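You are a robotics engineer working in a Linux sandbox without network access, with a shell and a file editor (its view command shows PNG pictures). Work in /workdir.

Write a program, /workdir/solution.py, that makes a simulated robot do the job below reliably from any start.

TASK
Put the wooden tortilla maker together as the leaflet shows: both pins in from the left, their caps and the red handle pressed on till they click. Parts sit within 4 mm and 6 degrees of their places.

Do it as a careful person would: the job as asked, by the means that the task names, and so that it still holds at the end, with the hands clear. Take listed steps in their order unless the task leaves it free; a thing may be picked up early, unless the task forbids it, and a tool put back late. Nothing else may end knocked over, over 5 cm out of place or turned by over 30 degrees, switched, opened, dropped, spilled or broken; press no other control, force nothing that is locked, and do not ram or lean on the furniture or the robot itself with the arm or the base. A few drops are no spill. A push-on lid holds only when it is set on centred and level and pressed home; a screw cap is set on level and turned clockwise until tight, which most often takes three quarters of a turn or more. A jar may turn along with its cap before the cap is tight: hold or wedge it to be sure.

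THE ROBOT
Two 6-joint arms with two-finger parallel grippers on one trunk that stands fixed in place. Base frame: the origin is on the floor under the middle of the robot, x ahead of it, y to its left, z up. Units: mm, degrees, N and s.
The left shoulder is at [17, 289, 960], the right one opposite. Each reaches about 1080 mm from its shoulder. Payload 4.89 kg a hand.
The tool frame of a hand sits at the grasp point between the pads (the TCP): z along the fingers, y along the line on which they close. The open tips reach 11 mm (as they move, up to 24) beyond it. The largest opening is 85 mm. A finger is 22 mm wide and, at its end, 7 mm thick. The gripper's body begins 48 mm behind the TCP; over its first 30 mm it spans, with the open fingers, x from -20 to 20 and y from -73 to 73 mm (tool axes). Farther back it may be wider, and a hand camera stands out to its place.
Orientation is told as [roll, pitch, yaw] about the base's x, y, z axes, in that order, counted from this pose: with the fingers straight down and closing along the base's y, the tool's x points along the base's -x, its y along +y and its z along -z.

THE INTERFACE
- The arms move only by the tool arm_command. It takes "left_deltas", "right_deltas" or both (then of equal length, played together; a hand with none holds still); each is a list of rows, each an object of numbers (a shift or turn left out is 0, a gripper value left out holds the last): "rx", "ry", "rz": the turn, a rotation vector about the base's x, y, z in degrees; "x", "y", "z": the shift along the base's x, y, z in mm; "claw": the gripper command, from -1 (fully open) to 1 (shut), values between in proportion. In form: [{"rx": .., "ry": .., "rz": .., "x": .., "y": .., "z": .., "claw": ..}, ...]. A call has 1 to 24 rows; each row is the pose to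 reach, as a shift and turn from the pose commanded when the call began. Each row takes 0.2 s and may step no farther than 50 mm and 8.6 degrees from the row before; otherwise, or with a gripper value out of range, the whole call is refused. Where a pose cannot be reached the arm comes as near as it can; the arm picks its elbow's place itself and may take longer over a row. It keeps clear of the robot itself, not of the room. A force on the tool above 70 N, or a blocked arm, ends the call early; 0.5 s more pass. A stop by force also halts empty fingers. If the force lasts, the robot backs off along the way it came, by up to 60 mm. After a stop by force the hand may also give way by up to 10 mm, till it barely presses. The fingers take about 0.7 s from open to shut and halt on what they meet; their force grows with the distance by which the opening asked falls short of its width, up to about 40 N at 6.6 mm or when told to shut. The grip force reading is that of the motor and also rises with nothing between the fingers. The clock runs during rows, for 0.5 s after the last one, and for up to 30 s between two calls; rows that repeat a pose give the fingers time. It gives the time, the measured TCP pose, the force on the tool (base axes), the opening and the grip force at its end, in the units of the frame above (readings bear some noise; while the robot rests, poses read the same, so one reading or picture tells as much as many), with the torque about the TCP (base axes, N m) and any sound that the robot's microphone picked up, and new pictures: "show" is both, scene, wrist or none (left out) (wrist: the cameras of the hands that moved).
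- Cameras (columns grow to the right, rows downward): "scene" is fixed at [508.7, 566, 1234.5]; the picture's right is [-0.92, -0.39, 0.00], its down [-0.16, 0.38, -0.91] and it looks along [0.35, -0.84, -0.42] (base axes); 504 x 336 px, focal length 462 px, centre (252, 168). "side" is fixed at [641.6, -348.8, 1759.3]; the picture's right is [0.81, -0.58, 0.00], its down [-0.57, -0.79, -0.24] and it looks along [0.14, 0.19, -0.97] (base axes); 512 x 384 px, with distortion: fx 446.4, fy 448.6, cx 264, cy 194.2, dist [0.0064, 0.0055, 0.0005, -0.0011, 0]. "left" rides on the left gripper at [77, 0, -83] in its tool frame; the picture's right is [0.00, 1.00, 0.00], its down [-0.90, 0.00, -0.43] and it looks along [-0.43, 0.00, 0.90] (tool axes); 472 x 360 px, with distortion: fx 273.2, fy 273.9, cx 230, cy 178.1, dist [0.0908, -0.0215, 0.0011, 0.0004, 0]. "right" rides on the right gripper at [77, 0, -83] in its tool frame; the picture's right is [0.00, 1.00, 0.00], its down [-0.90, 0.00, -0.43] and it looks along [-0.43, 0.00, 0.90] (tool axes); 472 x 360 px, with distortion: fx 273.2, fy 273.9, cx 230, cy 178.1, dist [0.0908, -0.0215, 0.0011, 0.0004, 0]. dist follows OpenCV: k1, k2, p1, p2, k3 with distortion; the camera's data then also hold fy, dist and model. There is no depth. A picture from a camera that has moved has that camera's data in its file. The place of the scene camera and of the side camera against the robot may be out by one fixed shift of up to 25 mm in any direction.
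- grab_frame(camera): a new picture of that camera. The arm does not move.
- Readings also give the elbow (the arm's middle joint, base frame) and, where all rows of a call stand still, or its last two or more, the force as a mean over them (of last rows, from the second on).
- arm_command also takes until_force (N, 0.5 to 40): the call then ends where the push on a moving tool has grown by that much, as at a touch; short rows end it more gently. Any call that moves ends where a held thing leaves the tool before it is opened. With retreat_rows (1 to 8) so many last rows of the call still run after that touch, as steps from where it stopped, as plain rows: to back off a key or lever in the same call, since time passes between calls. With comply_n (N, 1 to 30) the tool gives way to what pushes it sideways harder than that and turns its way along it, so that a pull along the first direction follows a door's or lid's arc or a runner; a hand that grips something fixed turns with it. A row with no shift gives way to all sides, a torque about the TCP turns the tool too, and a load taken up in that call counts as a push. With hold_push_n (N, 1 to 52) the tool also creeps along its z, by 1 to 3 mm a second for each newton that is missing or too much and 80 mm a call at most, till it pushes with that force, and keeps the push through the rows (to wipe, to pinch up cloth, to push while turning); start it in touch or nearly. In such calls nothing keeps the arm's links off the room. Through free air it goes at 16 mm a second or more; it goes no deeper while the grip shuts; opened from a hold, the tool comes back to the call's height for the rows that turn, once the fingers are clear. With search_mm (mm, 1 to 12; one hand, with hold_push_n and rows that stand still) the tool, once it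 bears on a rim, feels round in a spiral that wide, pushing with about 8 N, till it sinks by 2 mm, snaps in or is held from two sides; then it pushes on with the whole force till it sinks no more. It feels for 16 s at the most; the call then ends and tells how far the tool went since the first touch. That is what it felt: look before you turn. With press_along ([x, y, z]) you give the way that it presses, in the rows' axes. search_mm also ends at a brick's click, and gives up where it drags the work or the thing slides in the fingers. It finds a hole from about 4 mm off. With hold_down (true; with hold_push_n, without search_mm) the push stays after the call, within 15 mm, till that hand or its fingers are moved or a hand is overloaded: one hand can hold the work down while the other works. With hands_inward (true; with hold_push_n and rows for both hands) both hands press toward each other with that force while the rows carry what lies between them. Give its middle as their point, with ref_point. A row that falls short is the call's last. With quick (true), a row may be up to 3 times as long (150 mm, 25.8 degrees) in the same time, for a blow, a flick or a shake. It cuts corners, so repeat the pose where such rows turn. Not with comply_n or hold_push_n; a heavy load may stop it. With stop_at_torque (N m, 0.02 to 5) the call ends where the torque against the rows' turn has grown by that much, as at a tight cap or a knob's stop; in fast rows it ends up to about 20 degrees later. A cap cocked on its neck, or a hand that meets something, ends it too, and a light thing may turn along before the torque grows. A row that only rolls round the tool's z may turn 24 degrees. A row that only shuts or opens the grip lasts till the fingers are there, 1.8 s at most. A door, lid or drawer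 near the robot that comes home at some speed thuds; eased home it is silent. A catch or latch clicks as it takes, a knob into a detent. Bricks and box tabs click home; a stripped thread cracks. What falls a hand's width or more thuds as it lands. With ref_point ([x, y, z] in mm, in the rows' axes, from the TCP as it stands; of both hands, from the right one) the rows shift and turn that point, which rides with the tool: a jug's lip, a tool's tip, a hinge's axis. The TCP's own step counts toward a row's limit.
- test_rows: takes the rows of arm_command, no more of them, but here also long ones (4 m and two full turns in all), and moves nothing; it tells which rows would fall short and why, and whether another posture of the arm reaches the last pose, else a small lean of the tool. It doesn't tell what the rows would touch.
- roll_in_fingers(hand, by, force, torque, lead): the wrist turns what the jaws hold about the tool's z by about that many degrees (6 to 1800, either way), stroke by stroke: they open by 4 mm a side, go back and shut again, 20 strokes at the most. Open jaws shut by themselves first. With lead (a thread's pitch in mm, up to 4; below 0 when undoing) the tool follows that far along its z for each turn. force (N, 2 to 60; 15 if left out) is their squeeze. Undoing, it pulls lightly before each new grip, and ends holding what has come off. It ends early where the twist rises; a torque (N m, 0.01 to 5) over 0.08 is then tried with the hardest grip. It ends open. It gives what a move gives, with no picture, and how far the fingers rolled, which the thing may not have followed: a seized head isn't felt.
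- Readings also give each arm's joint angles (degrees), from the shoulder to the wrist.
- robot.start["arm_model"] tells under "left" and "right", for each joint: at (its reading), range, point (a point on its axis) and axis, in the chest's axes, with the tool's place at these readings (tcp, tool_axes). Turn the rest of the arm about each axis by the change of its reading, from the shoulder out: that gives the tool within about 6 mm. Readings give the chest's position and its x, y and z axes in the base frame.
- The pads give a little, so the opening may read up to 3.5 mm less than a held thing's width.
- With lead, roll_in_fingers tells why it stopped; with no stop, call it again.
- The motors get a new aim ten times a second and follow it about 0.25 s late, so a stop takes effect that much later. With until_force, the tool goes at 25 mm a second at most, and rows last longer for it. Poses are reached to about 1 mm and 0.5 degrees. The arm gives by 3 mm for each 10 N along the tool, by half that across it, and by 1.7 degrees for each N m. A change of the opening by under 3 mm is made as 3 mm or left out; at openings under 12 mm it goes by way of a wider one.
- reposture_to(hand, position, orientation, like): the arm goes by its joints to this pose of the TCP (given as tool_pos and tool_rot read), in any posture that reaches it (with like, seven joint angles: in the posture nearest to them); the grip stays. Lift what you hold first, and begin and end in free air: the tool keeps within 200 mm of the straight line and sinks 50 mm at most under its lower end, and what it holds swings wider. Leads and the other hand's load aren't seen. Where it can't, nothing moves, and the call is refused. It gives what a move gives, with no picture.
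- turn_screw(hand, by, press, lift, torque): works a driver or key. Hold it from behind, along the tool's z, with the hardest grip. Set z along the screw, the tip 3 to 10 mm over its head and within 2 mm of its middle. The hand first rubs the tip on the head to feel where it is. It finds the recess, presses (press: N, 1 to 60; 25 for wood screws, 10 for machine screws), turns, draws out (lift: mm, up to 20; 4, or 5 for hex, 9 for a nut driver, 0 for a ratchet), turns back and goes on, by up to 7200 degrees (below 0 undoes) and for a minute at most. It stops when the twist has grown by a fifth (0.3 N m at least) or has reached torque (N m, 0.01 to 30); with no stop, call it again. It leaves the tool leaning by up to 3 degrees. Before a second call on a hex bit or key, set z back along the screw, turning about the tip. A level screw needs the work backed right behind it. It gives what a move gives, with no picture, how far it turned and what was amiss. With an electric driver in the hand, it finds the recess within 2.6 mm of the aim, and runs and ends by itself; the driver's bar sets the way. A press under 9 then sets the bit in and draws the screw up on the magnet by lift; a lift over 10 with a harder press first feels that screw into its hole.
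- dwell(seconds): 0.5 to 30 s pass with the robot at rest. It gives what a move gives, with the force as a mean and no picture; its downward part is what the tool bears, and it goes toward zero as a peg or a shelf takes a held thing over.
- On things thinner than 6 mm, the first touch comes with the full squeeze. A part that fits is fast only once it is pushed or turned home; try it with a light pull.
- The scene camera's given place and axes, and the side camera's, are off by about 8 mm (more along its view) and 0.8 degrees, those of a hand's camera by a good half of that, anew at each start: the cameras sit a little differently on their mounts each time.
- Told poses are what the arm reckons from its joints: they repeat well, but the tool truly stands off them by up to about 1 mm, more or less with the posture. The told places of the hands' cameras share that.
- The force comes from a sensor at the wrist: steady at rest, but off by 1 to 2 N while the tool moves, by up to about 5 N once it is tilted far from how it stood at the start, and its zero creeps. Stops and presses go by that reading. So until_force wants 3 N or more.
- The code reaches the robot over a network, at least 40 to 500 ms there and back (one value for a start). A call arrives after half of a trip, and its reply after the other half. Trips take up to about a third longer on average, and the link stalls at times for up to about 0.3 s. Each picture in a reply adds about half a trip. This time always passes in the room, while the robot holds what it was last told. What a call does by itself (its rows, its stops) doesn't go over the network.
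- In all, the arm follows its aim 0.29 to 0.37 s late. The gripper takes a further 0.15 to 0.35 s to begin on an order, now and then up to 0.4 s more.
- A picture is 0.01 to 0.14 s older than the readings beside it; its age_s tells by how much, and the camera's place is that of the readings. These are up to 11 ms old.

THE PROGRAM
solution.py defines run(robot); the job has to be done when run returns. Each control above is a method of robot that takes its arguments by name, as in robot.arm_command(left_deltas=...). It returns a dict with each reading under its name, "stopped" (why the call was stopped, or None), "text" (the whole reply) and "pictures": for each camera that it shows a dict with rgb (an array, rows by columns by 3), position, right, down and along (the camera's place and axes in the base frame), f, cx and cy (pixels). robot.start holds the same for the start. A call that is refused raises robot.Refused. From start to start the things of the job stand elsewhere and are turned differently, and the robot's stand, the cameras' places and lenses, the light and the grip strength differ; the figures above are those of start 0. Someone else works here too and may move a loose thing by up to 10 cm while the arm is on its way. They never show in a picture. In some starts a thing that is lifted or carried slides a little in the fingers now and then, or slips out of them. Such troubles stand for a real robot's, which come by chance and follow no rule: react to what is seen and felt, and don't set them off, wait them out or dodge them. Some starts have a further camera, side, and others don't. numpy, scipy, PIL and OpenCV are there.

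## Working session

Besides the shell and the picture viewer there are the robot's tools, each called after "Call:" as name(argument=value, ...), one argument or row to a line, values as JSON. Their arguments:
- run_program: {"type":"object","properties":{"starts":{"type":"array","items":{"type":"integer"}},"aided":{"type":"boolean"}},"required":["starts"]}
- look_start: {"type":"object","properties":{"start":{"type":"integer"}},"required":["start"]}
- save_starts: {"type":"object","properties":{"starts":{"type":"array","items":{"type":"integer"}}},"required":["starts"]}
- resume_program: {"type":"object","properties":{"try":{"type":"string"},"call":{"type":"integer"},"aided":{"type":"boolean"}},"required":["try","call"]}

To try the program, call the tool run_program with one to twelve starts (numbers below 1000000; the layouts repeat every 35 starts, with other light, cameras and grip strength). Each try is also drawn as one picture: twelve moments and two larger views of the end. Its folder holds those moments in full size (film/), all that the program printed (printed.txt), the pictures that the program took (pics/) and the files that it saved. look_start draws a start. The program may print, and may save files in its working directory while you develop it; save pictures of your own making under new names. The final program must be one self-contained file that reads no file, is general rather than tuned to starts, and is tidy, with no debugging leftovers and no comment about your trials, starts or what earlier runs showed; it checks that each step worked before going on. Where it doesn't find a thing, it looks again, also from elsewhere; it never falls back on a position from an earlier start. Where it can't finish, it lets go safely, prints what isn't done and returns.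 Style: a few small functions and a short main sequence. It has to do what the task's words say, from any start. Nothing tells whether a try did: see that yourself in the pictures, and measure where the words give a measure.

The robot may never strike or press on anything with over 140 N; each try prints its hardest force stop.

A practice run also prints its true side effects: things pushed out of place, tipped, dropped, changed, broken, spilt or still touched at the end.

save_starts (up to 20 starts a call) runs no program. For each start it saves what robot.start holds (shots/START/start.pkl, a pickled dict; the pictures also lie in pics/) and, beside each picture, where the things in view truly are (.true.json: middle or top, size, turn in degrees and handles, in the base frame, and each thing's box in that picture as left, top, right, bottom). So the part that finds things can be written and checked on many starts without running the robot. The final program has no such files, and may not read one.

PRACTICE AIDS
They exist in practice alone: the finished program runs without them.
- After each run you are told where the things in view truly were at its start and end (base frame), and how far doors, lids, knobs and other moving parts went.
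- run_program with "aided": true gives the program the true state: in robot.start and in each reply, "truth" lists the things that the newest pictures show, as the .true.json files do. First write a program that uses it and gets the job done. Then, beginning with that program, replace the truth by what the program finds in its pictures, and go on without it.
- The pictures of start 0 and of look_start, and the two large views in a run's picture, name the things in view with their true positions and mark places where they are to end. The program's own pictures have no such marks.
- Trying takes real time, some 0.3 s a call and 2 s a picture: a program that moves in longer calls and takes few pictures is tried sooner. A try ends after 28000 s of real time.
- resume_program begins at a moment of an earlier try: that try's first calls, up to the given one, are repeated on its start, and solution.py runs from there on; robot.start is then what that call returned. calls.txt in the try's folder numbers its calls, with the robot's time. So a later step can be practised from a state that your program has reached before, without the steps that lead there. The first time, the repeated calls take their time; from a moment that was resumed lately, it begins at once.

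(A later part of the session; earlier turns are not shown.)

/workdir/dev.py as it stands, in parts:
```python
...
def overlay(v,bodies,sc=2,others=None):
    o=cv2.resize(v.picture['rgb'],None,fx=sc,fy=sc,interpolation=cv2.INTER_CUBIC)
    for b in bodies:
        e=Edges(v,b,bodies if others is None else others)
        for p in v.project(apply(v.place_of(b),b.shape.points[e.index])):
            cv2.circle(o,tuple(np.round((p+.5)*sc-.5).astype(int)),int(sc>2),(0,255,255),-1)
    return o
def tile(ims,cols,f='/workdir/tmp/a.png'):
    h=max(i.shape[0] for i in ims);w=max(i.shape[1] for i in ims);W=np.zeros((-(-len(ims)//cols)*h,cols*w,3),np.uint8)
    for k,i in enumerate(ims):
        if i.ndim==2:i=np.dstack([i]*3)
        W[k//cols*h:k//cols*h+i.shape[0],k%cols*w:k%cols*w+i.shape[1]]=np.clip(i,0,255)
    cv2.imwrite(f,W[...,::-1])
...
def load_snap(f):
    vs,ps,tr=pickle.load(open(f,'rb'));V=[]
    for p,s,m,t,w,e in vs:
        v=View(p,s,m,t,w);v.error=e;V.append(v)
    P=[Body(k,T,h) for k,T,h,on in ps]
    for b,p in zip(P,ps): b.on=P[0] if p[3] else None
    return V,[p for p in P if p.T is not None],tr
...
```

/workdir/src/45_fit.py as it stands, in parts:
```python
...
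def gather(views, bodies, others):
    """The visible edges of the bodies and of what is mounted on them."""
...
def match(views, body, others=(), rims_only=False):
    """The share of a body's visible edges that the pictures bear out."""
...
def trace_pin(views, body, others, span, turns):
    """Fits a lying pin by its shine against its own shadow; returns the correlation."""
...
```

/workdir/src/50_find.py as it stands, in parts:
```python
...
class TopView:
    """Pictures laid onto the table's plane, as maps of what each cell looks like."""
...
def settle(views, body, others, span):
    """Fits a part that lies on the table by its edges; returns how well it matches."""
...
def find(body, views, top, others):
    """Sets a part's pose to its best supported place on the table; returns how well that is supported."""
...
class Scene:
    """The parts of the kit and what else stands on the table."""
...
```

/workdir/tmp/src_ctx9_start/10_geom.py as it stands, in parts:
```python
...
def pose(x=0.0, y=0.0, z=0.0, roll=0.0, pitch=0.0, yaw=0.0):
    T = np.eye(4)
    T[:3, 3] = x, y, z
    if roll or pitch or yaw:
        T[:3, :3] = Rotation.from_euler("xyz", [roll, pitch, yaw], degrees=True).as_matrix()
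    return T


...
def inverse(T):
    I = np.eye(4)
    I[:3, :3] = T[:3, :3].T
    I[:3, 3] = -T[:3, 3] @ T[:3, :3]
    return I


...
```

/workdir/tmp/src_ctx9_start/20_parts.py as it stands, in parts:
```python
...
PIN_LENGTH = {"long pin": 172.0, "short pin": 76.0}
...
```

Call:
run_program(
  starts=[89,91,96,97,105,106,107,108,109,110,111,112],
  aided=true,
)

```text
start 89: the program ran to its end; ended at 730 s after 293 calls; force stops 0; side effects: none; picture: runs/037_start89/film.png
truly, at the start (base frame, mm): bottom board middle [843.0, -296.0, 788.0], turned -88.0 degrees; top board middle [887.0, -73.0, 757.0], turned 95.0 degrees; pressure block middle [708.0, -14.0, 751.0], turned 81.0 degrees; wooden lever middle [882.0, -429.0, 752.0], turned -90.0 degrees; long pin middle [688.0, -262.0, 747.0], turned 97.0 degrees; short pin middle [892.0, -522.0, 747.0], turned 96.0 degrees; pin cap middle [706.0, -417.0, 749.0], turned 169.0 degrees; pin cap middle [815.0, -485.0, 749.0], turned 136.0 degrees; lever handle middle [812.0, -559.0, 754.0], turned 168.0 degrees; red tape gun middle [816.0, 164.0, 769.0], turned 10.0 degrees; brown carton right bottom flap middle [696.0, 355.0, 744.0], turned to -0.0 degrees (shut 90.0, open 0.0); brown carton right wall middle [782.0, 354.0, 744.0], turned to 2.0 degrees (shut 90.0, open 0.0); brown carton back bottom flap middle [692.0, 392.0, 751.0], turned to 0.0 degrees (shut 90.0, open 0.0); brown carton back wall middle [782.0, 392.0, 751.0], turned to 178.0 degrees (shut 90.0, open 0.0)
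truly, at the end (base frame, mm): bottom board middle [780.0, -224.0, 788.0], turned -89.0 degrees; top board middle [762.0, -225.0, 782.0], turned -89.0 degrees; pressure block middle [760.0, -225.0, 795.0], turned -89.0 degrees; wooden lever middle [775.0, -224.0, 819.0], turned -89.0 degrees; long pin middle [680.0, -225.0, 777.0], turned -179.0 degrees; short pin middle [874.0, -220.0, 819.0], turned 1.0 degrees; pin cap middle [682.0, -315.0, 777.0], turned -179.0 degrees; pin cap middle [875.0, -262.0, 819.0], turned -179.0 degrees; lever handle middle [658.0, -227.0, 819.0], turned 89.0 degrees; brown carton back bottom flap middle [692.0, 392.0, 751.0], turned to 0.0 degrees (shut 90.0, open 0.0); brown carton back wall middle [782.0, 392.0, 751.0], turned to 178.0 degrees (shut 90.0, open 0.0); red tape gun middle [816.0, 164.0, 769.0], turned 10.0 degrees
truly, parts that move: brown carton right bottom flap turns from 90 (shut) to 0 (open) degrees: -0 at the start, -0 to -0 on the way, -0 at the end; brown carton right wall turns from 90 (shut) to 0 (open) degrees: 2 at the start, 2 to 2 on the way, 2 at the end; brown carton back bottom flap turns from 90 (shut) to 0 (open) degrees: 0 at the start, 0 to 0 on the way, 0 at the end; brown carton back wall turns from 90 (shut) to 0 (open) degrees: 178 at the start, 178 to 178 on the way, 178 at the end; brown carton right top flap turns from 90 (shut) to 0 (open) degrees: -0 at the start, -0 to -0 on the way, -0 at the end; brown carton front bottom flap turns from 90 (shut) to 0 (open) degrees: 0 at the start, 0 to 0 on the way, 0 at the end; brown carton left bottom flap turns from 90 (shut) to 0 (open) degrees: 0 at the start, 0 to 0 on the way, 0 at the end; brown carton back top flap turns from 90 (shut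) to 0 (open) degrees: 0 at the start, 0 to 0 on the way, 0 at the end
The tortilla maker is put together.

start 91: the program ran to its end; ended at 749 s after 294 calls; force stops 0; side effects: none; picture: runs/037_start91/film.png
truly, at the start (base frame, mm): bottom board middle [838.0, -208.0, 788.0], turned -92.0 degrees; top board middle [904.0, -27.0, 757.0], turned -90.0 degrees; pressure block middle [748.0, -45.0, 751.0], turned 125.0 degrees; wooden lever middle [814.0, -347.0, 752.0], turned -98.0 degrees; long pin middle [681.0, -178.0, 747.0], turned 93.0 degrees; short pin middle [918.0, -462.0, 747.0], turned 74.0 degrees; pin cap middle [649.0, -343.0, 749.0], turned 175.0 degrees; pin cap middle [779.0, -433.0, 749.0], turned -172.0 degrees; lever handle middle [733.0, -425.0, 754.0], turned 173.0 degrees
truly, at the end (base frame, mm): bottom board middle [803.0, -203.0, 788.0], turned -92.0 degrees; top board middle [785.0, -203.0, 782.0], turned -92.0 degrees; pressure block middle [783.0, -203.0, 795.0], turned 88.0 degrees; wooden lever middle [798.0, -203.0, 819.0], turned -92.0 degrees; long pin middle [703.0, -200.0, 777.0], turned -2.0 degrees; short pin middle [898.0, -204.0, 819.0], turned -2.0 degrees; pin cap middle [701.0, -290.0, 777.0], turned -2.0 degrees; pin cap middle [897.0, -246.0, 819.0], turned 179.0 degrees; lever handle middle [681.0, -199.0, 819.0], turned 80.0 degrees; brown carton right wall middle [782.0, 405.0, 744.0], turned to 2.0 degrees (shut 90.0, open 0.0); brown carton back wall middle [782.0, 443.0, 751.0], turned to 178.0 degrees (shut 90.0, open 0.0); red tape gun middle [816.0, 214.0, 769.0], turned 10.0 degrees
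truly, parts that move: brown carton right bottom flap turns from 90 (shut) to 0 (open) degrees: -0 at the start, -0 to -0 on the way, -0 at the end; brown carton back bottom flap turns from 90 (shut) to 0 (open) degrees: 0 at the start, 0 to 0 on the way, 0 at the end; brown carton right wall turns from 90 (shut) to 0 (open) degrees: 2 at the start, 2 to 2 on the way, 2 at the end; brown carton back wall turns from 90 (shut) to 0 (open) degrees: 178 at the start, 178 to 178 on the way, 178 at the end; brown carton right top flap turns from 90 (shut) to 0 (open) degrees: -0 at the start, -0 to -0 on the way, -0 at the end; brown carton back top flap turns from 90 (shut) to 0 (open) degrees: 0 at the start, 0 to 0 on the way, 0 at the end
The tortilla maker is put together.

start 96: the program ran to its end; ended at 1099 s after 396 calls; force stops 0; side effects: none; picture: runs/037_start96/film.png
truly, at the start (base frame, mm): bottom board middle [939.0, -235.0, 788.0], turned 90.0 degrees; top board middle [919.0, 1.0, 757.0], turned 177.0 degrees; pressure block middle [756.0, 33.0, 751.0], turned 42.0 degrees; wooden lever middle [961.0, -363.0, 752.0], turned -93.0 degrees; long pin middle [712.0, -172.0, 747.0], turned 91.0 degrees; short pin middle [942.0, -486.0, 747.0], turned 102.0 degrees; pin cap middle [821.0, -437.0, 749.0], turned -177.0 degrees; pin cap middle [872.0, -494.0, 749.0], turned 179.0 degrees; lever handle middle [700.0, -438.0, 754.0], turned -155.0 degrees; red tape gun middle [866.0, 214.0, 769.0], turned 10.0 degrees
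truly, at the end (base frame, mm): bottom board middle [832.0, -145.0, 788.0], turned -91.0 degrees; top board middle [814.0, -144.0, 782.0], turned -91.0 degrees; pressure block middle [812.0, -145.0, 795.0], turned -91.0 degrees; wooden lever middle [827.0, -144.0, 819.0], turned -91.0 degrees; long pin middle [732.0, -142.0, 777.0], turned 179.0 degrees; short pin middle [927.0, -145.0, 819.0], turned -1.0 degrees; pin cap middle [730.0, -232.0, 777.0], turned 179.0 degrees; pin cap middle [926.0, -187.0, 819.0], turned 180.0 degrees; lever handle middle [710.0, -141.0, 819.0], turned -72.0 degrees; brown carton right bottom flap middle [746.0, 405.0, 744.0], turned to -0.0 degrees (shut 90.0, open 0.0); brown carton back bottom flap middle [742.0, 443.0, 751.0], turned to 0.0 degrees (shut 90.0, open 0.0); brown carton right wall middle [832.0, 405.0, 744.0], turned to 2.0 degrees (shut 90.0, open 0.0); brown carton back wall middle [832.0, 443.0, 751.0], turned to 178.0 degrees (shut 90.0, open 0.0)
truly, parts that move: brown carton right bottom flap turns from 90 (shut) to 0 (open) degrees: -0 at the start, -0 to -0 on the way, -0 at the end; brown carton back bottom flap turns from 90 (shut) to 0 (open) degrees: 0 at the start, 0 to 0 on the way, 0 at the end; brown carton right wall turns from 90 (shut) to 0 (open) degrees: 2 at the start, 2 to 2 on the way, 2 at the end; brown carton back wall turns from 90 (shut) to 0 (open) degrees: 178 at the start, 178 to 178 on the way, 178 at the end; brown carton right top flap turns from 90 (shut) to 0 (open) degrees: -0 at the start, -0 to -0 on the way, -0 at the end; brown carton back top flap turns from 90 (shut) to 0 (open) degrees: 0 at the start, 0 to 0 on the way, 0 at the end
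[196] the bottom board did not slide all the way 72
[276] the bottom board is no longer where it was 94
The tortilla maker is put together.

start 97: the program ran to its end; ended at 983 s after 355 calls; force stops 0; side effects: none; picture: runs/037_start97/film.png
truly, at the start (base frame, mm): bottom board middle [893.0, -222.0, 788.0], turned -86.0 degrees; top board middle [872.0, 10.0, 757.0], turned 4.0 degrees; pressure block middle [715.0, -12.0, 751.0], turned 54.0 degrees; wooden lever middle [882.0, -367.0, 752.0], turned -95.0 degrees; long pin middle [715.0, -184.0, 747.0], turned 92.0 degrees; short pin middle [963.0, -472.0, 747.0], turned 76.0 degrees; pin cap middle [818.0, -413.0, 749.0], turned 161.0 degrees; pin cap middle [758.0, -420.0, 749.0], turned 133.0 degrees; lever handle middle [706.0, -407.0, 754.0], turned 169.0 degrees
truly, at the end (base frame, mm): bottom board middle [831.0, -146.0, 788.0], turned -90.0 degrees; top board middle [813.0, -146.0, 782.0], turned -90.0 degrees; pressure block middle [811.0, -147.0, 795.0], turned -90.0 degrees; wooden lever middle [826.0, -147.0, 819.0], turned -90.0 degrees; long pin middle [731.0, -145.0, 777.0], turned 180.0 degrees; short pin middle [926.0, -145.0, 819.0], turned -1.0 degrees; pin cap middle [730.0, -235.0, 777.0], turned 0.0 degrees; pin cap middle [925.0, -187.0, 819.0], turned -179.0 degrees; lever handle middle [709.0, -146.0, 819.0], turned -81.0 degrees; brown carton right bottom flap middle [746.0, 405.0, 744.0], turned to -0.0 degrees (shut 90.0, open 0.0); brown carton back bottom flap middle [742.0, 443.0, 751.0], turned to 0.0 degrees (shut 90.0, open 0.0); brown carton right wall middle [832.0, 405.0, 744.0], turned to 2.0 degrees (shut 90.0, open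 0.0); brown carton back wall middle [832.0, 443.0, 751.0], turned to 178.0 degrees (shut 90.0, open 0.0)
truly, parts that move: brown carton right bottom flap turns from 90 (shut) to 0 (open) degrees: -0 at the start, -0 to -0 on the way, -0 at the end; brown carton back bottom flap turns from 90 (shut) to 0 (open) degrees: 0 at the start, 0 to 0 on the way, 0 at the end; brown carton right wall turns from 90 (shut) to 0 (open) degrees: 2 at the start, 2 to 2 on the way, 2 at the end; brown carton back wall turns from 90 (shut) to 0 (open) degrees: 178 at the start, 178 to 178 on the way, 178 at the end; brown carton right top flap turns from 90 (shut) to 0 (open) degrees: -0 at the start, -0 to -0 on the way, -0 at the end
[86] the right arm was stopped on its way 27
[242] the long pin has slipped out of the fingers 82
The tortilla maker is put together.

start 105: the program ran to its end; ended at 734 s after 294 calls; force stops 0; side effects: none; picture: runs/037_start105/film.png
truly, at the start (base frame, mm): bottom board middle [907.0, -232.0, 788.0], turned -82.0 degrees; top board middle [945.0, 0.0, 757.0], turned -111.0 degrees; pressure block middle [751.0, 58.0, 751.0], turned -45.0 degrees; wooden lever middle [922.0, -362.0, 752.0], turned -90.0 degrees; long pin middle [727.0, -134.0, 747.0], turned 73.0 degrees; short pin middle [914.0, -451.0, 747.0], turned 87.0 degrees; pin cap middle [689.0, -285.0, 749.0], turned 159.0 degrees; pin cap middle [993.0, -467.0, 749.0], turned -175.0 degrees; lever handle middle [729.0, -420.0, 754.0], turned -163.0 degrees; red tape gun middle [866.0, 214.0, 769.0], turned 10.0 degrees
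truly, at the end (base frame, mm): bottom board middle [831.0, -144.0, 788.0], turned -91.0 degrees; top board middle [813.0, -144.0, 782.0], turned -91.0 degrees; pressure block middle [811.0, -145.0, 795.0], turned -91.0 degrees; wooden lever middle [826.0, -144.0, 819.0], turned -91.0 degrees; long pin middle [731.0, -142.0, 777.0], turned 179.0 degrees; short pin middle [926.0, -144.0, 819.0], turned -1.0 degrees; pin cap middle [730.0, -232.0, 777.0], turned 179.0 degrees; pin cap middle [925.0, -187.0, 819.0], turned -180.0 degrees; lever handle middle [709.0, -142.0, 819.0], turned -67.0 degrees; brown carton right bottom flap middle [746.0, 405.0, 744.0], turned to -0.0 degrees (shut 90.0, open 0.0); brown carton back bottom flap middle [742.0, 442.0, 751.0], turned to 0.0 degrees (shut 90.0, open 0.0); brown carton right wall middle [832.0, 404.0, 744.0], turned to 2.0 degrees (shut 90.0, open 0.0); brown carton back wall middle [832.0, 442.0, 751.0], turned to 178.0 degrees (shut 90.0, open 0.0)
truly, parts that move: brown carton right bottom flap turns from 90 (shut) to 0 (open) degrees: -0 at the start, -0 to -0 on the way, -0 at the end; brown carton back bottom flap turns from 90 (shut) to 0 (open) degrees: 0 at the start, 0 to 0 on the way, 0 at the end; brown carton right wall turns from 90 (shut) to 0 (open) degrees: 2 at the start, 2 to 2 on the way, 2 at the end; brown carton back wall turns from 90 (shut) to 0 (open) degrees: 178 at the start, 178 to 178 on the way, 178 at the end; brown carton right top flap turns from 90 (shut) to 0 (open) degrees: -0 at the start, -0 to -0 on the way, -0 at the end; brown carton back top flap turns from 90 (shut) to 0 (open) degrees: 0 at the start, 0 to 0 on the way, 0 at the end
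The tortilla maker is put together.

start 106: the program ran to its end; ended at 767 s after 309 calls; force stops 0; side effects: none; picture: runs/037_start106/film.png
truly, at the start (base frame, mm): bottom board middle [935.0, -229.0, 788.0], turned -86.0 degrees; top board middle [936.0, 0.0, 757.0], turned -173.0 degrees; pressure block middle [751.0, -32.0, 751.0], turned -12.0 degrees; wooden lever middle [908.0, -352.0, 752.0], turned -92.0 degrees; long pin middle [718.0, -200.0, 747.0], turned 103.0 degrees; short pin middle [937.0, -473.0, 747.0], turned 122.0 degrees; pin cap middle [689.0, -322.0, 749.0], turned -175.0 degrees; pin cap middle [854.0, -477.0, 749.0], turned -163.0 degrees; lever handle middle [747.0, -418.0, 754.0], turned -174.0 degrees
truly, at the end (base frame, mm): bottom board middle [834.0, -146.0, 788.0], turned -91.0 degrees; top board middle [816.0, -147.0, 782.0], turned -91.0 degrees; pressure block middle [814.0, -147.0, 795.0], turned -91.0 degrees; wooden lever middle [829.0, -146.0, 819.0], turned -91.0 degrees; long pin middle [734.0, -144.0, 777.0], turned -1.0 degrees; short pin middle [929.0, -146.0, 819.0], turned -1.0 degrees; pin cap middle [928.0, -188.0, 819.0], turned 179.0 degrees; pin cap middle [733.0, -234.0, 777.0], turned -1.0 degrees; lever handle middle [712.0, -143.0, 819.0], turned -89.0 degrees; brown carton back wall middle [832.0, 443.0, 751.0], turned to 178.0 degrees (shut 90.0, open 0.0)
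truly, parts that move: brown carton right bottom flap turns from 90 (shut) to 0 (open) degrees: -0 at the start, -0 to -0 on the way, -0 at the end; brown carton back bottom flap turns from 90 (shut) to 0 (open) degrees: 0 at the start, 0 to 0 on the way, 0 at the end; brown carton right wall turns from 90 (shut) to 0 (open) degrees: 2 at the start, 2 to 2 on the way, 2 at the end; brown carton back wall turns from 90 (shut) to 0 (open) degrees: 178 at the start, 178 to 178 on the way, 178 at the end; brown carton right top flap turns from 90 (shut) to 0 (open) degrees: -0 at the start, -0 to -0 on the way, -0 at the end; brown carton back top flap turns from 90 (shut) to 0 (open) degrees: 0 at the start, 0 to 0 on the way, 0 at the end
The tortilla maker is put together.

start 107: the program ran to its end; ended at 1091 s after 435 calls; force stops 0; side effects: none; picture: runs/037_start107/film.png
truly, at the start (base frame, mm): bottom board middle [931.0, -196.0, 788.0], turned -97.0 degrees; top board middle [984.0, -1.0, 757.0], turned 92.0 degrees; pressure block middle [807.0, -2.0, 751.0], turned 2.0 degrees; wooden lever middle [881.0, -345.0, 752.0], turned -97.0 degrees; long pin middle [751.0, -130.0, 747.0], turned 91.0 degrees; short pin middle [960.0, -450.0, 747.0], turned 128.0 degrees; pin cap middle [730.0, -355.0, 749.0], turned 144.0 degrees; pin cap middle [832.0, -420.0, 749.0], turned -162.0 degrees; lever handle middle [730.0, -461.0, 754.0], turned 158.0 degrees
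truly, at the end (base frame, mm): bottom board middle [835.0, -140.0, 788.0], turned -92.0 degrees; top board middle [818.0, -140.0, 782.0], turned -92.0 degrees; pressure block middle [815.0, -140.0, 795.0], turned -92.0 degrees; wooden lever middle [849.0, -141.0, 821.0], turned 88.0 degrees; long pin middle [735.0, -136.0, 777.0], turned -2.0 degrees; short pin middle [960.0, -450.0, 747.0], turned 128.0 degrees; pin cap middle [732.0, -226.0, 777.0], turned -2.0 degrees; pin cap middle [832.0, -420.0, 749.0], turned -162.0 degrees; lever handle middle [730.0, -461.0, 754.0], turned 158.0 degrees; brown carton back bottom flap middle [742.0, 443.0, 751.0], turned to 0.0 degrees (shut 90.0, open 0.0); brown carton right wall middle [832.0, 405.0, 744.0], turned to 2.0 degrees (shut 90.0, open 0.0); brown carton back wall middle [832.0, 443.0, 751.0], turned to 178.0 degrees (shut 90.0, open 0.0)
truly, parts that move: brown carton right bottom flap turns from 90 (shut) to 0 (open) degrees: -0 at the start, -0 to -0 on the way, -0 at the end; brown carton back bottom flap turns from 90 (shut) to 0 (open) degrees: 0 at the start, 0 to 0 on the way, 0 at the end; brown carton right wall turns from 90 (shut) to 0 (open) degrees: 2 at the start, 2 to 2 on the way, 2 at the end; brown carton back wall turns from 90 (shut) to 0 (open) degrees: 178 at the start, 178 to 178 on the way, 178 at the end; brown carton right top flap turns from 90 (shut) to 0 (open) degrees: -0 at the start, -0 to -0 on the way, -0 at the end; brown carton back top flap turns from 90 (shut) to 0 (open) degrees: 0 at the start, 0 to 0 on the way, 0 at the end
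[389] the lever is no longer where it was 159
[490] the lever does not sit right 198
[587] the lever does not sit right 237
[686] the lever does not sit right 276
[784] the lever does not sit right 315
[882] the lever does not sit right 354
[980] the lever does not sit right 393
[1081] the lever does not sit right 432
Stopped because the lever does not sit right. Not done: the lever, the short pin, the short pin's cap, the handle.

start 108: the program ran to its end; ended at 777 s after 307 calls; force stops 0; side effects: none; picture: runs/037_start108/film.png
truly, at the start (base frame, mm): bottom board middle [945.0, -213.0, 788.0], turned -101.0 degrees; top board middle [986.0, -5.0, 757.0], turned 89.0 degrees; pressure block middle [782.0, 6.0, 751.0], turned -102.0 degrees; wooden lever middle [891.0, -380.0, 752.0], turned -88.0 degrees; long pin middle [757.0, -189.0, 747.0], turned 103.0 degrees; short pin middle [1060.0, -391.0, 747.0], turned 51.0 degrees; pin cap middle [722.0, -338.0, 749.0], turned 162.0 degrees; pin cap middle [952.0, -484.0, 749.0], turned -179.0 degrees; lever handle middle [696.0, -427.0, 754.0], turned 159.0 degrees
truly, at the end (base frame, mm): bottom board middle [850.0, -119.0, 788.0], turned -91.0 degrees; top board middle [832.0, -119.0, 782.0], turned -91.0 degrees; pressure block middle [829.0, -120.0, 795.0], turned 89.0 degrees; wooden lever middle [845.0, -120.0, 819.0], turned -91.0 degrees; long pin middle [749.0, -116.0, 777.0], turned -1.0 degrees; short pin middle [944.0, -120.0, 819.0], turned -1.0 degrees; pin cap middle [748.0, -207.0, 777.0], turned 179.0 degrees; pin cap middle [943.0, -162.0, 819.0], turned 180.0 degrees; lever handle middle [727.0, -118.0, 819.0], turned -90.0 degrees; brown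 carton right bottom flap middle [746.0, 405.0, 744.0], turned to -0.0 degrees (shut 90.0, open 0.0); brown carton back bottom flap middle [742.0, 442.0, 751.0], turned to 0.0 degrees (shut 90.0, open 0.0); brown carton right wall middle [832.0, 404.0, 744.0], turned to 2.0 degrees (shut 90.0, open 0.0); brown carton back wall middle [832.0, 442.0, 751.0], turned to 178.0 degrees (shut 90.0, open 0.0)
truly, parts that move: brown carton right bottom flap turns from 90 (shut) to 0 (open) degrees: -0 at the start, -0 to -0 on the way, -0 at the end; brown carton back bottom flap turns from 90 (shut) to 0 (open) degrees: 0 at the start, 0 to 0 on the way, 0 at the end; brown carton right wall turns from 90 (shut) to 0 (open) degrees: 2 at the start, 2 to 2 on the way, 2 at the end; brown carton back wall turns from 90 (shut) to 0 (open) degrees: 178 at the start, 178 to 178 on the way, 178 at the end; brown carton right top flap turns from 90 (shut) to 0 (open) degrees: -0 at the start, -0 to -0 on the way, -0 at the end; brown carton back top flap turns from 90 (shut) to 0 (open) degrees: 0 at the start, 0 to 0 on the way, 0 at the end
The tortilla maker is put together.

start 109: the program ran to its end; ended at 857 s after 347 calls; force stops 0; side effects: none; picture: runs/037_start109/film.png
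truly, at the start (base frame, mm): bottom board middle [924.0, -231.0, 788.0], turned -98.0 degrees; top board middle [985.0, -3.0, 757.0], turned 165.0 degrees; pressure block middle [785.0, -42.0, 751.0], turned -162.0 degrees; wooden lever middle [949.0, -361.0, 752.0], turned -90.0 degrees; long pin middle [681.0, -106.0, 747.0], turned 90.0 degrees; short pin middle [942.0, -493.0, 747.0], turned 62.0 degrees; pin cap middle [728.0, -419.0, 749.0], turned -173.0 degrees; pin cap middle [793.0, -456.0, 749.0], turned 146.0 degrees; lever handle middle [872.0, -512.0, 754.0], turned 172.0 degrees
truly, at the end (base frame, mm): bottom board middle [832.0, -139.0, 788.0], turned -91.0 degrees; top board middle [814.0, -139.0, 782.0], turned -91.0 degrees; pressure block middle [812.0, -139.0, 795.0], turned 89.0 degrees; wooden lever middle [827.0, -139.0, 819.0], turned -92.0 degrees; long pin middle [732.0, -136.0, 777.0], turned -1.0 degrees; short pin middle [927.0, -140.0, 819.0], turned -2.0 degrees; pin cap middle [730.0, -226.0, 777.0], turned -1.0 degrees; pin cap middle [926.0, -182.0, 819.0], turned 179.0 degrees; lever handle middle [710.0, -136.0, 819.0], turned -84.0 degrees; brown carton right wall middle [832.0, 405.0, 744.0], turned to 2.0 degrees (shut 90.0, open 0.0); brown carton back wall middle [832.0, 443.0, 751.0], turned to 178.0 degrees (shut 90.0, open 0.0)
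truly, parts that move: brown carton right bottom flap turns from 90 (shut) to 0 (open) degrees: -0 at the start, -0 to -0 on the way, -0 at the end; brown carton back bottom flap turns from 90 (shut) to 0 (open) degrees: 0 at the start, 0 to 0 on the way, 0 at the end; brown carton right wall turns from 90 (shut) to 0 (open) degrees: 2 at the start, 2 to 2 on the way, 2 at the end; brown carton back wall turns from 90 (shut) to 0 (open) degrees: 178 at the start, 178 to 178 on the way, 178 at the end; brown carton right top flap turns from 90 (shut) to 0 (open) degrees: -0 at the start, -0 to -0 on the way, -0 at the end; brown carton back top flap turns from 90 (shut) to 0 (open) degrees: 0 at the start, 0 to 0 on the way, 0 at the end
[81] the right arm was stopped on its way 26
[148] the right arm was stopped on its way 53
The tortilla maker is put together.

start 110: the program ran to its end; ended at 749 s after 310 calls; force stops 0; side effects: none; picture: runs/037_start110/film.png
truly, at the start (base frame, mm): bottom board middle [819.0, -270.0, 788.0], turned -87.0 degrees; top board middle [902.0, -54.0, 757.0], turned -171.0 degrees; pressure block middle [708.0, -49.0, 751.0], turned 176.0 degrees; wooden lever middle [845.0, -387.0, 752.0], turned -90.0 degrees; long pin middle [662.0, -219.0, 747.0], turned 95.0 degrees; short pin middle [993.0, -496.0, 747.0], turned 70.0 degrees; pin cap middle [705.0, -399.0, 749.0], turned 179.0 degrees; pin cap middle [799.0, -466.0, 749.0], turned -176.0 degrees; lever handle middle [838.0, -582.0, 754.0], turned 155.0 degrees
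truly, at the end (base frame, mm): bottom board middle [783.0, -223.0, 788.0], turned -90.0 degrees; top board middle [765.0, -224.0, 782.0], turned -90.0 degrees; pressure block middle [763.0, -224.0, 795.0], turned 90.0 degrees; wooden lever middle [778.0, -224.0, 819.0], turned -90.0 degrees; long pin middle [683.0, -222.0, 777.0], turned 180.0 degrees; short pin middle [877.0, -223.0, 819.0], turned 0.0 degrees; pin cap middle [682.0, -312.0, 777.0], turned 0.0 degrees; pin cap middle [877.0, -265.0, 819.0], turned 180.0 degrees; lever handle middle [660.0, -223.0, 819.0], turned 68.0 degrees; brown carton back bottom flap middle [692.0, 393.0, 751.0], turned to 0.0 degrees (shut 90.0, open 0.0); brown carton right bottom flap middle [696.0, 355.0, 744.0], turned to -0.0 degrees (shut 90.0, open 0.0); brown carton back wall middle [782.0, 393.0, 751.0], turned to 178.0 degrees (shut 90.0, open 0.0); brown carton right wall middle [782.0, 355.0, 744.0], turned to 2.0 degrees (shut 90.0, open 0.0); brown carton left bottom flap middle [696.0, 585.0, 748.0], turned to 0.0 degrees (shut 90.0, open 0.0); red tape gun middle [816.0, 164.0, 769.0], turned 10.0 degrees; brown carton right top flap middle [868.0, 355.0, 744.0], turned to -0.0 degrees (shut 90.0, open 0.0)
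truly, parts that move: brown carton back bottom flap turns from 90 (shut) to 0 (open) degrees: 0 at the start, 0 to 0 on the way, 0 at the end; brown carton right bottom flap turns from 90 (shut) to 0 (open) degrees: -0 at the start, -0 to -0 on the way, -0 at the end; brown carton back wall turns from 90 (shut) to 0 (open) degrees: 178 at the start, 178 to 178 on the way, 178 at the end; brown carton right wall turns from 90 (shut) to 0 (open) degrees: 2 at the start, 2 to 2 on the way, 2 at the end; brown carton left bottom flap turns from 90 (shut) to 0 (open) degrees: 0 at the start, 0 to 0 on the way, 0 at the end; brown carton right top flap turns from 90 (shut) to 0 (open) degrees: -0 at the start, -0 to -0 on the way, -0 at the end; brown carton front bottom flap turns from 90 (shut) to 0 (open) degrees: 0 at the start, 0 to 0 on the way, 0 at the end; brown carton back top flap turns from 90 (shut) to 0 (open) degrees: 0 at the start, 0 to 0 on the way, 0 at the end
[350] the lever is no longer where it was 141
The tortilla maker is put together.

start 111: the program ran to its end; ended at 724 s after 302 calls; force stops 0; side effects: none; picture: runs/037_start111/film.png
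truly, at the start (base frame, mm): bottom board middle [893.0, -232.0, 788.0], turned -82.0 degrees; top board middle [964.0, -6.0, 757.0], turned -83.0 degrees; pressure block middle [813.0, -20.0, 751.0], turned 83.0 degrees; wooden lever middle [921.0, -363.0, 752.0], turned -92.0 degrees; long pin middle [733.0, -207.0, 747.0], turned 84.0 degrees; short pin middle [964.0, -488.0, 747.0], turned 79.0 degrees; pin cap middle [795.0, -408.0, 749.0], turned 171.0 degrees; pin cap middle [894.0, -408.0, 749.0], turned -176.0 degrees; lever handle middle [839.0, -522.0, 754.0], turned 146.0 degrees
truly, at the end (base frame, mm): bottom board middle [834.0, -145.0, 788.0], turned -90.0 degrees; top board middle [816.0, -145.0, 782.0], turned -90.0 degrees; pressure block middle [814.0, -146.0, 795.0], turned -90.0 degrees; wooden lever middle [829.0, -145.0, 819.0], turned -90.0 degrees; long pin middle [734.0, -144.0, 777.0], turned 0.0 degrees; short pin middle [928.0, -143.0, 819.0], turned 0.0 degrees; pin cap middle [734.0, -235.0, 777.0], turned 0.0 degrees; pin cap middle [929.0, -185.0, 819.0], turned -179.0 degrees; lever handle middle [711.0, -146.0, 819.0], turned 50.0 degrees; brown carton right bottom flap middle [746.0, 405.0, 744.0], turned to -0.0 degrees (shut 90.0, open 0.0); brown carton back bottom flap middle [742.0, 443.0, 751.0], turned to 0.0 degrees (shut 90.0, open 0.0); brown carton right wall middle [832.0, 405.0, 744.0], turned to 2.0 degrees (shut 90.0, open 0.0); brown carton back wall middle [832.0, 443.0, 751.0], turned to 178.0 degrees (shut 90.0, open 0.0)
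truly, parts that move: brown carton right bottom flap turns from 90 (shut) to 0 (open) degrees: -0 at the start, -0 to -0 on the way, -0 at the end; brown carton back bottom flap turns from 90 (shut) to 0 (open) degrees: 0 at the start, 0 to 0 on the way, 0 at the end; brown carton right wall turns from 90 (shut) to 0 (open) degrees: 2 at the start, 2 to 2 on the way, 2 at the end; brown carton back wall turns from 90 (shut) to 0 (open) degrees: 178 at the start, 178 to 178 on the way, 178 at the end; brown carton right top flap turns from 90 (shut) to 0 (open) degrees: -0 at the start, -0 to -0 on the way, -0 at the end; brown carton back top flap turns from 90 (shut) to 0 (open) degrees: 0 at the start, 0 to 0 on the way, 0 at the end
The tortilla maker is put together.

start 112: the program ran to its end; ended at 816 s after 306 calls; force stops 0; side effects: none; picture: runs/037_start112/film.png
truly, at the start (base frame, mm): bottom board middle [893.0, -211.0, 788.0], turned -76.0 degrees; top board middle [1011.0, 8.0, 757.0], turned 180.0 degrees; pressure block middle [741.0, -5.0, 751.0], turned 32.0 degrees; wooden lever middle [931.0, -357.0, 752.0], turned -84.0 degrees; long pin middle [701.0, -179.0, 747.0], turned 82.0 degrees; short pin middle [961.0, -447.0, 747.0], turned 99.0 degrees; pin cap middle [689.0, -311.0, 749.0], turned 171.0 degrees; pin cap middle [764.0, -376.0, 749.0], turned -173.0 degrees; lever handle middle [797.0, -480.0, 754.0], turned 172.0 degrees; red tape gun middle [866.0, 214.0, 769.0], turned 10.0 degrees; brown carton right bottom flap middle [746.0, 405.0, 744.0], turned to -0.0 degrees (shut 90.0, open 0.0)
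truly, at the end (base frame, mm): bottom board middle [831.0, -144.0, 788.0], turned -91.0 degrees; top board middle [813.0, -144.0, 782.0], turned -91.0 degrees; pressure block middle [810.0, -144.0, 795.0], turned -91.0 degrees; wooden lever middle [825.0, -143.0, 819.0], turned -92.0 degrees; long pin middle [730.0, -141.0, 777.0], turned -1.0 degrees; short pin middle [925.0, -144.0, 819.0], turned -2.0 degrees; pin cap middle [924.0, -186.0, 819.0], turned 179.0 degrees; pin cap middle [728.0, -231.0, 777.0], turned -1.0 degrees; lever handle middle [708.0, -140.0, 819.0], turned -16.0 degrees; brown carton right bottom flap middle [746.0, 405.0, 744.0], turned to -0.0 degrees (shut 90.0, open 0.0); brown carton back bottom flap middle [742.0, 443.0, 751.0], turned to 0.0 degrees (shut 90.0, open 0.0); brown carton right wall middle [832.0, 405.0, 744.0], turned to 2.0 degrees (shut 90.0, open 0.0); brown carton back wall middle [832.0, 443.0, 751.0], turned to 178.0 degrees (shut 90.0, open 0.0)
truly, parts that move: brown carton right bottom flap turns from 90 (shut) to 0 (open) degrees: -0 at the start, -0 to -0 on the way, -0 at the end; brown carton back bottom flap turns from 90 (shut) to 0 (open) degrees: 0 at the start, 0 to 0 on the way, 0 at the end; brown carton right wall turns from 90 (shut) to 0 (open) degrees: 2 at the start, 2 to 2 on the way, 2 at the end; brown carton back wall turns from 90 (shut) to 0 (open) degrees: 178 at the start, 178 to 178 on the way, 178 at the end; brown carton right top flap turns from 90 (shut) to 0 (open) degrees: -0 at the start, -0 to -0 on the way, -0 at the end; brown carton back top flap turns from 90 (shut) to 0 (open) degrees: 0 at the start, 0 to 0 on the way, 0 at the end
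The tortilla maker is put together.
```

```bash
cd /workdir; grep "lever" runs/037_start107/log.txt | cut -c1-170 | head -24; echo; grep "lever" runs/037_start110/log.txt | cut -c1-170 | head -9; ls runs/037_start107 | grep "^s0[12]" | tr '\n' ' '; ls runs/037_start110 | grep "^s0[12]" | tr '\n' ' '
```

```text
[35] found lever 0.66 (array([ 980., -358.]), -8)
[35]   ways lever:0.92/0.75 tipped lever:0.63/0.70
[385] plan lever right (-75.0 0.0 15.7 | 0.0 0.0 0.0) 46 [0. 0. 0.] [0. 0. 0.]
[389] hover lever 0.4 (-6.7 -32.7 0.0 | 0.0 0.0 -0.1)
[389] TROUBLE the lever is no longer where it was 159
[425] found lever 0.51 (array([ 880., -378.]), 173)
[425]   ways lever:0.77/0.64 tipped lever:0.62/0.67
[425] plan lever right (-50.0 0.0 15.7 | 0.0 0.0 0.0) 45.2 [  0.   0. -20.] [0. 0. 0.]
[448] hover lever 0.66 (0.3 -0.1 0.0 | 0.0 0.0 -0.1)
[467]   locate lever 0.38 (0.0 0.2 -0.5 | 0.1 -0.4 -0.0) 0.43 (0.1 0.5 -0.6 | 0.5 -0.7 0.5)
[471]   locate lever 0.53 (0.3 0.0 0.1 | -0.1 0.1 -0.2) 0.48 (2.5 0.1 0.0 | -0.1 0.1 -0.2)
[490]   locate lever 0.33 (0.1 0.9 0.0 | 0.0 0.0 0.4) 0.59 (-1.3 0.2 6.2 | -4.6 -2.8 0.4)
[490] CHECK lever 0.59 (-1.3 0.2 6.2 | -4.6 -2.8 0.4)
[490] TROUBLE the lever does not sit right 198
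[529] found lever 0.09 (array([1086.,  -38.]), 92)
[529] plan lever right (-75.0 0.0 15.7 | 0.0 0.0 0.0) 46 [0. 0. 0.] [0. 0. 0.]
[549]   locate lever 0.61 (0.3 0.0 0.0 | 0.0 0.0 -0.1) 0.69 (-1.4 0.2 1.9 | 0.3 1.1 0.0)
[549] hover lever 0.69 (-1.1 0.7 1.9 | 0.3 1.1 0.0)
[564]   locate lever 0.46 (-0.2 -0.0 0.6 | 0.0 0.5 -0.1) 0.46 (-1.5 0.1 2.5 | 0.1 -1.1 0.1)
[569]   locate lever 0.52 (0.2 -0.1 -0.0 | -0.1 0.3 -0.0) 0.45 (1.3 -0.2 -0.0 | -0.1 0.4 -0.0)
[587]   locate lever 0.38 (0.3 0.3 0.0 | 0.0 0.0 -0.1) 0.63 (1.1 -0.2 6.3 | -4.6 -2.7 -0.1)
[587] CHECK lever 0.63 (1.1 -0.2 6.3 | -4.6 -2.7 -0.1)
[587] TROUBLE the lever does not sit right 237
[625] found lever 0.03 (array([937., -71.]), 89)

[36] found lever 0.64 (array([ 945., -388.]), -1)
[36]   ways lever:0.93/0.78 tipped lever:0.69/0.73
[346] plan lever right (-75.0 0.0 15.7 | 0.0 0.0 0.0) 46 [0. 0. 0.] [0. 0. 0.]
[350] hover lever 0.46 (-8.1 -29.4 0.0 | 0.0 0.0 -0.0)
[350] TROUBLE the lever is no longer where it was 141
[386] found lever 0.59 (array([ 991., -418.]), 0)
[386]   ways lever:1.02/0.78 tipped lever:0.69/0.73
[386] plan lever right (-75.0 0.0 15.7 | 0.0 0.0 0.0) 46 [0. 0. 0.] [0. 0. 0.]
[403] hover lever 0.81 (-0.1 0.2 0.0 | 0.0 0.0 0.0)
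s010_mouth.pkl s011_hover.pkl s012_cap.pkl s013_cap.pkl s014_hover.pkl s015_topboard.pkl s016_block.pkl s017_topboard.pkl s018_block.pkl s019_block.pkl s020_hover.pkl s021_hover.pkl s022_survey.pkl s023_hover.pkl s024_lever.pkl s025_lever.pkl s026_lever.pkl s027_survey.pkl s028_lever.pkl s029_hover.pkl s010_hover.pkl s011_cap.pkl s012_cap.pkl s013_hover.pkl s014_topboard.pkl s015_block.pkl s016_topboard.pkl s017_block.pkl s018_block.pkl s019_hover.pkl s020_hover.pkl s021_survey.pkl s022_hover.pkl s023_lever.pkl s024_lever.pkl s025_lever.pkl s026_hover.pkl s027_hover.pkl s028_shortpin.pkl s029_shortpin.pkl 
```

```bash
cd /workdir; python - <<'E'
exec(open('/workdir/dev.py').read())
V,P,tr=load_snap('runs/037_start107/s022_survey.pkl');H,Q,_=load_snap('runs/037_start107/s023_hover.pkl')
print([(t['centre'],t['yaw']) for t in tr if 'wooden' in t['name']])
tile([overlay(V[i],[P[2]],1.5,P) for i in (1,2,3)]+[overlay(H[0],[Q[2]],1.5,Q)],2)
VERB=True
b=P[2];find(b,V,TopView(V,*Scene.AREA),P)
E
```

```text
[([960.0, -388.0, 752.0], -97.0)]
    lever 0.81 0.64 [ 880. -378.] 173
    lever 0.81 0.55 [1078. -404.] -8
```

View /workdir/tmp/a.png

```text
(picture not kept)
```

```bash
cd /workdir; cat > tmp/lv.py <<'E'
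exec(open('/workdir/dev.py').read())
F=sorted(glob.glob('runs/03[4-9]_start*/s*_survey.pkl'));out={}
for f in F[int(sys.argv[1])::2]:
    if '036_start89' in f or '037_start107' in f and 's022' not in f: continue
    V,P,tr=load_snap(f)
    for b in P:
        if b.on or b.hand: continue
        T=b.T;q=[]
        if b.kind=='lever':
            c=pose(*b.shape.prisms[0].corners.mean(0))
            for turn in (0,180):
                r=[]
                for x in (-20,-10,0,10,20):
                    b.T=T@c@pose(x,yaw=turn)@inverse(c);r.append(settle(V,b,P,6))
                q.append(max(r))
        elif b.kind in PIN_LENGTH:
            for turn in (0,180):
                b.T=T;q.append(trace_pin(V,b,P,14,(turn,)))
        b.T=T
        if q: out.setdefault(b.kind,[]).append((round(q[0]-q[1],2),round(q[0],2),f[5:-11].replace('start','')))
for k,d in out.items(): d.sort();print(k,len(d),[(float(a),float(b),c) for a,b,c in d[:6]],d[len(d)//2][0])
E
export OMP_NUM_THREADS=1 OPENBLAS_NUM_THREADS=1; time (python tmp/lv.py 0 > tmp/o1.txt 2>&1 & python tmp/lv.py 1 > tmp/o2.txt 2>&1; wait); cat tmp/o1.txt tmp/o2.txt
```

```text
lever 27 [(-0.1, 0.64, '036_97/s025'), (-0.1, 0.65, '037_97/s003'), (0.03, 0.66, '037_96/s013'), (0.06, 0.72, '037_96/s001'), (0.06, 0.74, '034_79/s001'), (0.08, 0.73, '037_109/s003')] 0.11
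long pin 28 [(0.01, 0.81, '037_105/s001'), (0.02, 0.85, '034_83/s001'), (0.02, 0.85, '036_92/s001'), (0.02, 0.86, '037_111/s001'), (0.03, 0.75, '034_80/s005'), (0.03, 0.77, '037_109/s003')] 0.03
short pin 29 [(0.05, 0.9, '034_80/s005'), (0.07, 0.84, '037_109/s003'), (0.07, 0.88, '036_97/s013'), (0.07, 0.88, '036_97/s025'), (0.07, 0.88, '037_97/s003'), (0.08, 0.88, '036_97/s021')] 0.09
lever 28 [(-0.1, 0.64, '036_97/s019'), (-0.08, 0.64, '037_107/s022'), (0.05, 0.64, '037_96/s011'), (0.06, 0.72, '036_94/s007'), (0.06, 0.72, '036_96/s001'), (0.08, 0.76, '037_109/s001')] 0.11
long pin 24 [(0.01, 0.75, '037_112/s001'), (0.02, 0.87, '034_84/s001'), (0.02, 0.88, '036_97/s001'), (0.02, 0.88, '037_97/s001'), (0.03, 0.78, '036_94/s007'), (0.03, 0.81, '037_96/s011')] 0.03
short pin 29 [(0.05, 0.8, '036_99/s001'), (0.06, 0.84, '037_110/s021'), (0.06, 0.87, '037_109/s001'), (0.06, 0.87, '037_109/s005'), (0.06, 0.91, '036_94/s007'), (0.07, 0.89, '036_97/s019')] 0.09
real	0m55.687s
user	1m49.020s
sys	0m0.365s
```

```bash
cd /workdir; cat > tmp/rm.py <<'E'
exec(open('/workdir/dev.py').read())
F=sorted(glob.glob('runs/03[0-9]_start*/s*_lever.pkl'));out=[];last=None
for f in F:
    V,P,tr=load_snap(f);b=next(b for b in P if b.kind=='lever')
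    if not b.hand: continue
    n=sum(b.shape.is_rim[e.index].sum() for e in gather(V,[b],P))
    out.append((round(float(match(V,b,P,rims_only=True)),2),int(n),f[5:-10].replace('start','')))
out.sort();print(len(out),out[:45],out[len(out)//2])
E
python tmp/rm.py; grep -n "def rim" -A8 src/10_geom.py; grep -n "def seen_from" -A14 src/10_geom.py
```

```text
101 [(0.0, 0, '034_80/s025'), (0.0, 0, '034_80/s030'), (0.0, 0, '036_102/s024'), (0.0, 0, '037_107/s060'), (0.0, 2, '037_107/s048'), (0.0, 3, '037_107/s036'), (0.0, 12, '037_107/s049'), (0.01, 12, '037_107/s061'), (0.02, 12, '037_107/s030'), (0.02, 12, '037_107/s037'), (0.04, 12, '037_107/s031'), (0.1, 12, '037_107/s024'), (0.13, 2, '030_63/s028'), (0.13, 12, '037_107/s055'), (0.14, 4, '037_96/s031'), (0.14, 12, '037_107/s043'), (0.15, 12, '037_107/s042'), (0.16, 12, '037_107/s025'), (0.16, 12, '037_107/s054'), (0.2, 4, '037_109/s025'), (0.22, 12, '036_96/s029'), (0.3, 12, '036_96/s030'), (0.35, 4, '030_74/s022'), (0.43, 4, '037_112/s023'), (0.57, 12, '034_83/s022'), (0.58, 12, '034_78/s024'), (0.58, 12, '034_78/s025'), (0.58, 12, '037_105/s022'), (0.59, 12, '030_74/s028'), (0.59, 12, '037_105/s021'), (0.59, 12, '037_112/s024'), (0.6, 12, '034_84/s021'), (0.6, 12, '037_96/s032'), (0.61, 12, '034_83/s021'), (0.62, 12, '034_80/s026'), (0.62, 12, '036_94/s024'), (0.63, 12, '034_87/s022'), (0.64, 12, '030_75/s021'), (0.64, 12, '034_84/s022'), (0.65, 12, '030_63/s029'), (0.65, 12, '030_74/s023'), (0.65, 12, '030_75/s022'), (0.65, 12, '034_76/s024'), (0.65, 12, '034_80/s031'), (0.65, 12, '034_81/s022')] (0.66, 12, '030_85/s027')
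106:def rim(axis, at, facing, u, v, radius):
107-    """The edges of a hole's mouth."""
108-    a = np.insert(ring(u, v, radius * 1.035, 12), axis, at, axis=1)
109-    normal = np.tile(np.eye(3)[axis] * facing, (12, 1))
110-    return np.stack([a, np.roll(a, -1, 0), normal, normal], 1)
111-
112-
113-class Shape:
114-    """A part as a union of prisms, with sample points on the edges that a camera can see."""
150:    def seen_from(self, eye):
151-        sight = eye - self.points
152-        front1, front2 = (sight * self.n1).sum(1) > 0, (sight * self.n2).sum(1) > 0
153-        index = np.flatnonzero((front1 != front2) | (self.sharp & front1))
154-        return index[~self.hides(self.points[index], eye)]
155-
156-
157-def gap_between(a, A, b, B):
158-    """About how far two shapes are apart, up to FAR; negative where they overlap."""
159-    M = inverse(B) @ A
160-    corners = apply(M, a.corners)
161-    if b.bounds.lies_beside(corners) or all(prism.lies_beside(corners) for prism in b.prisms):
162-        return FAR
163-    return min(b.nearest(np.r_[corners, apply(M, a.points)]), a.nearest(apply(inverse(M), b.points)))
```

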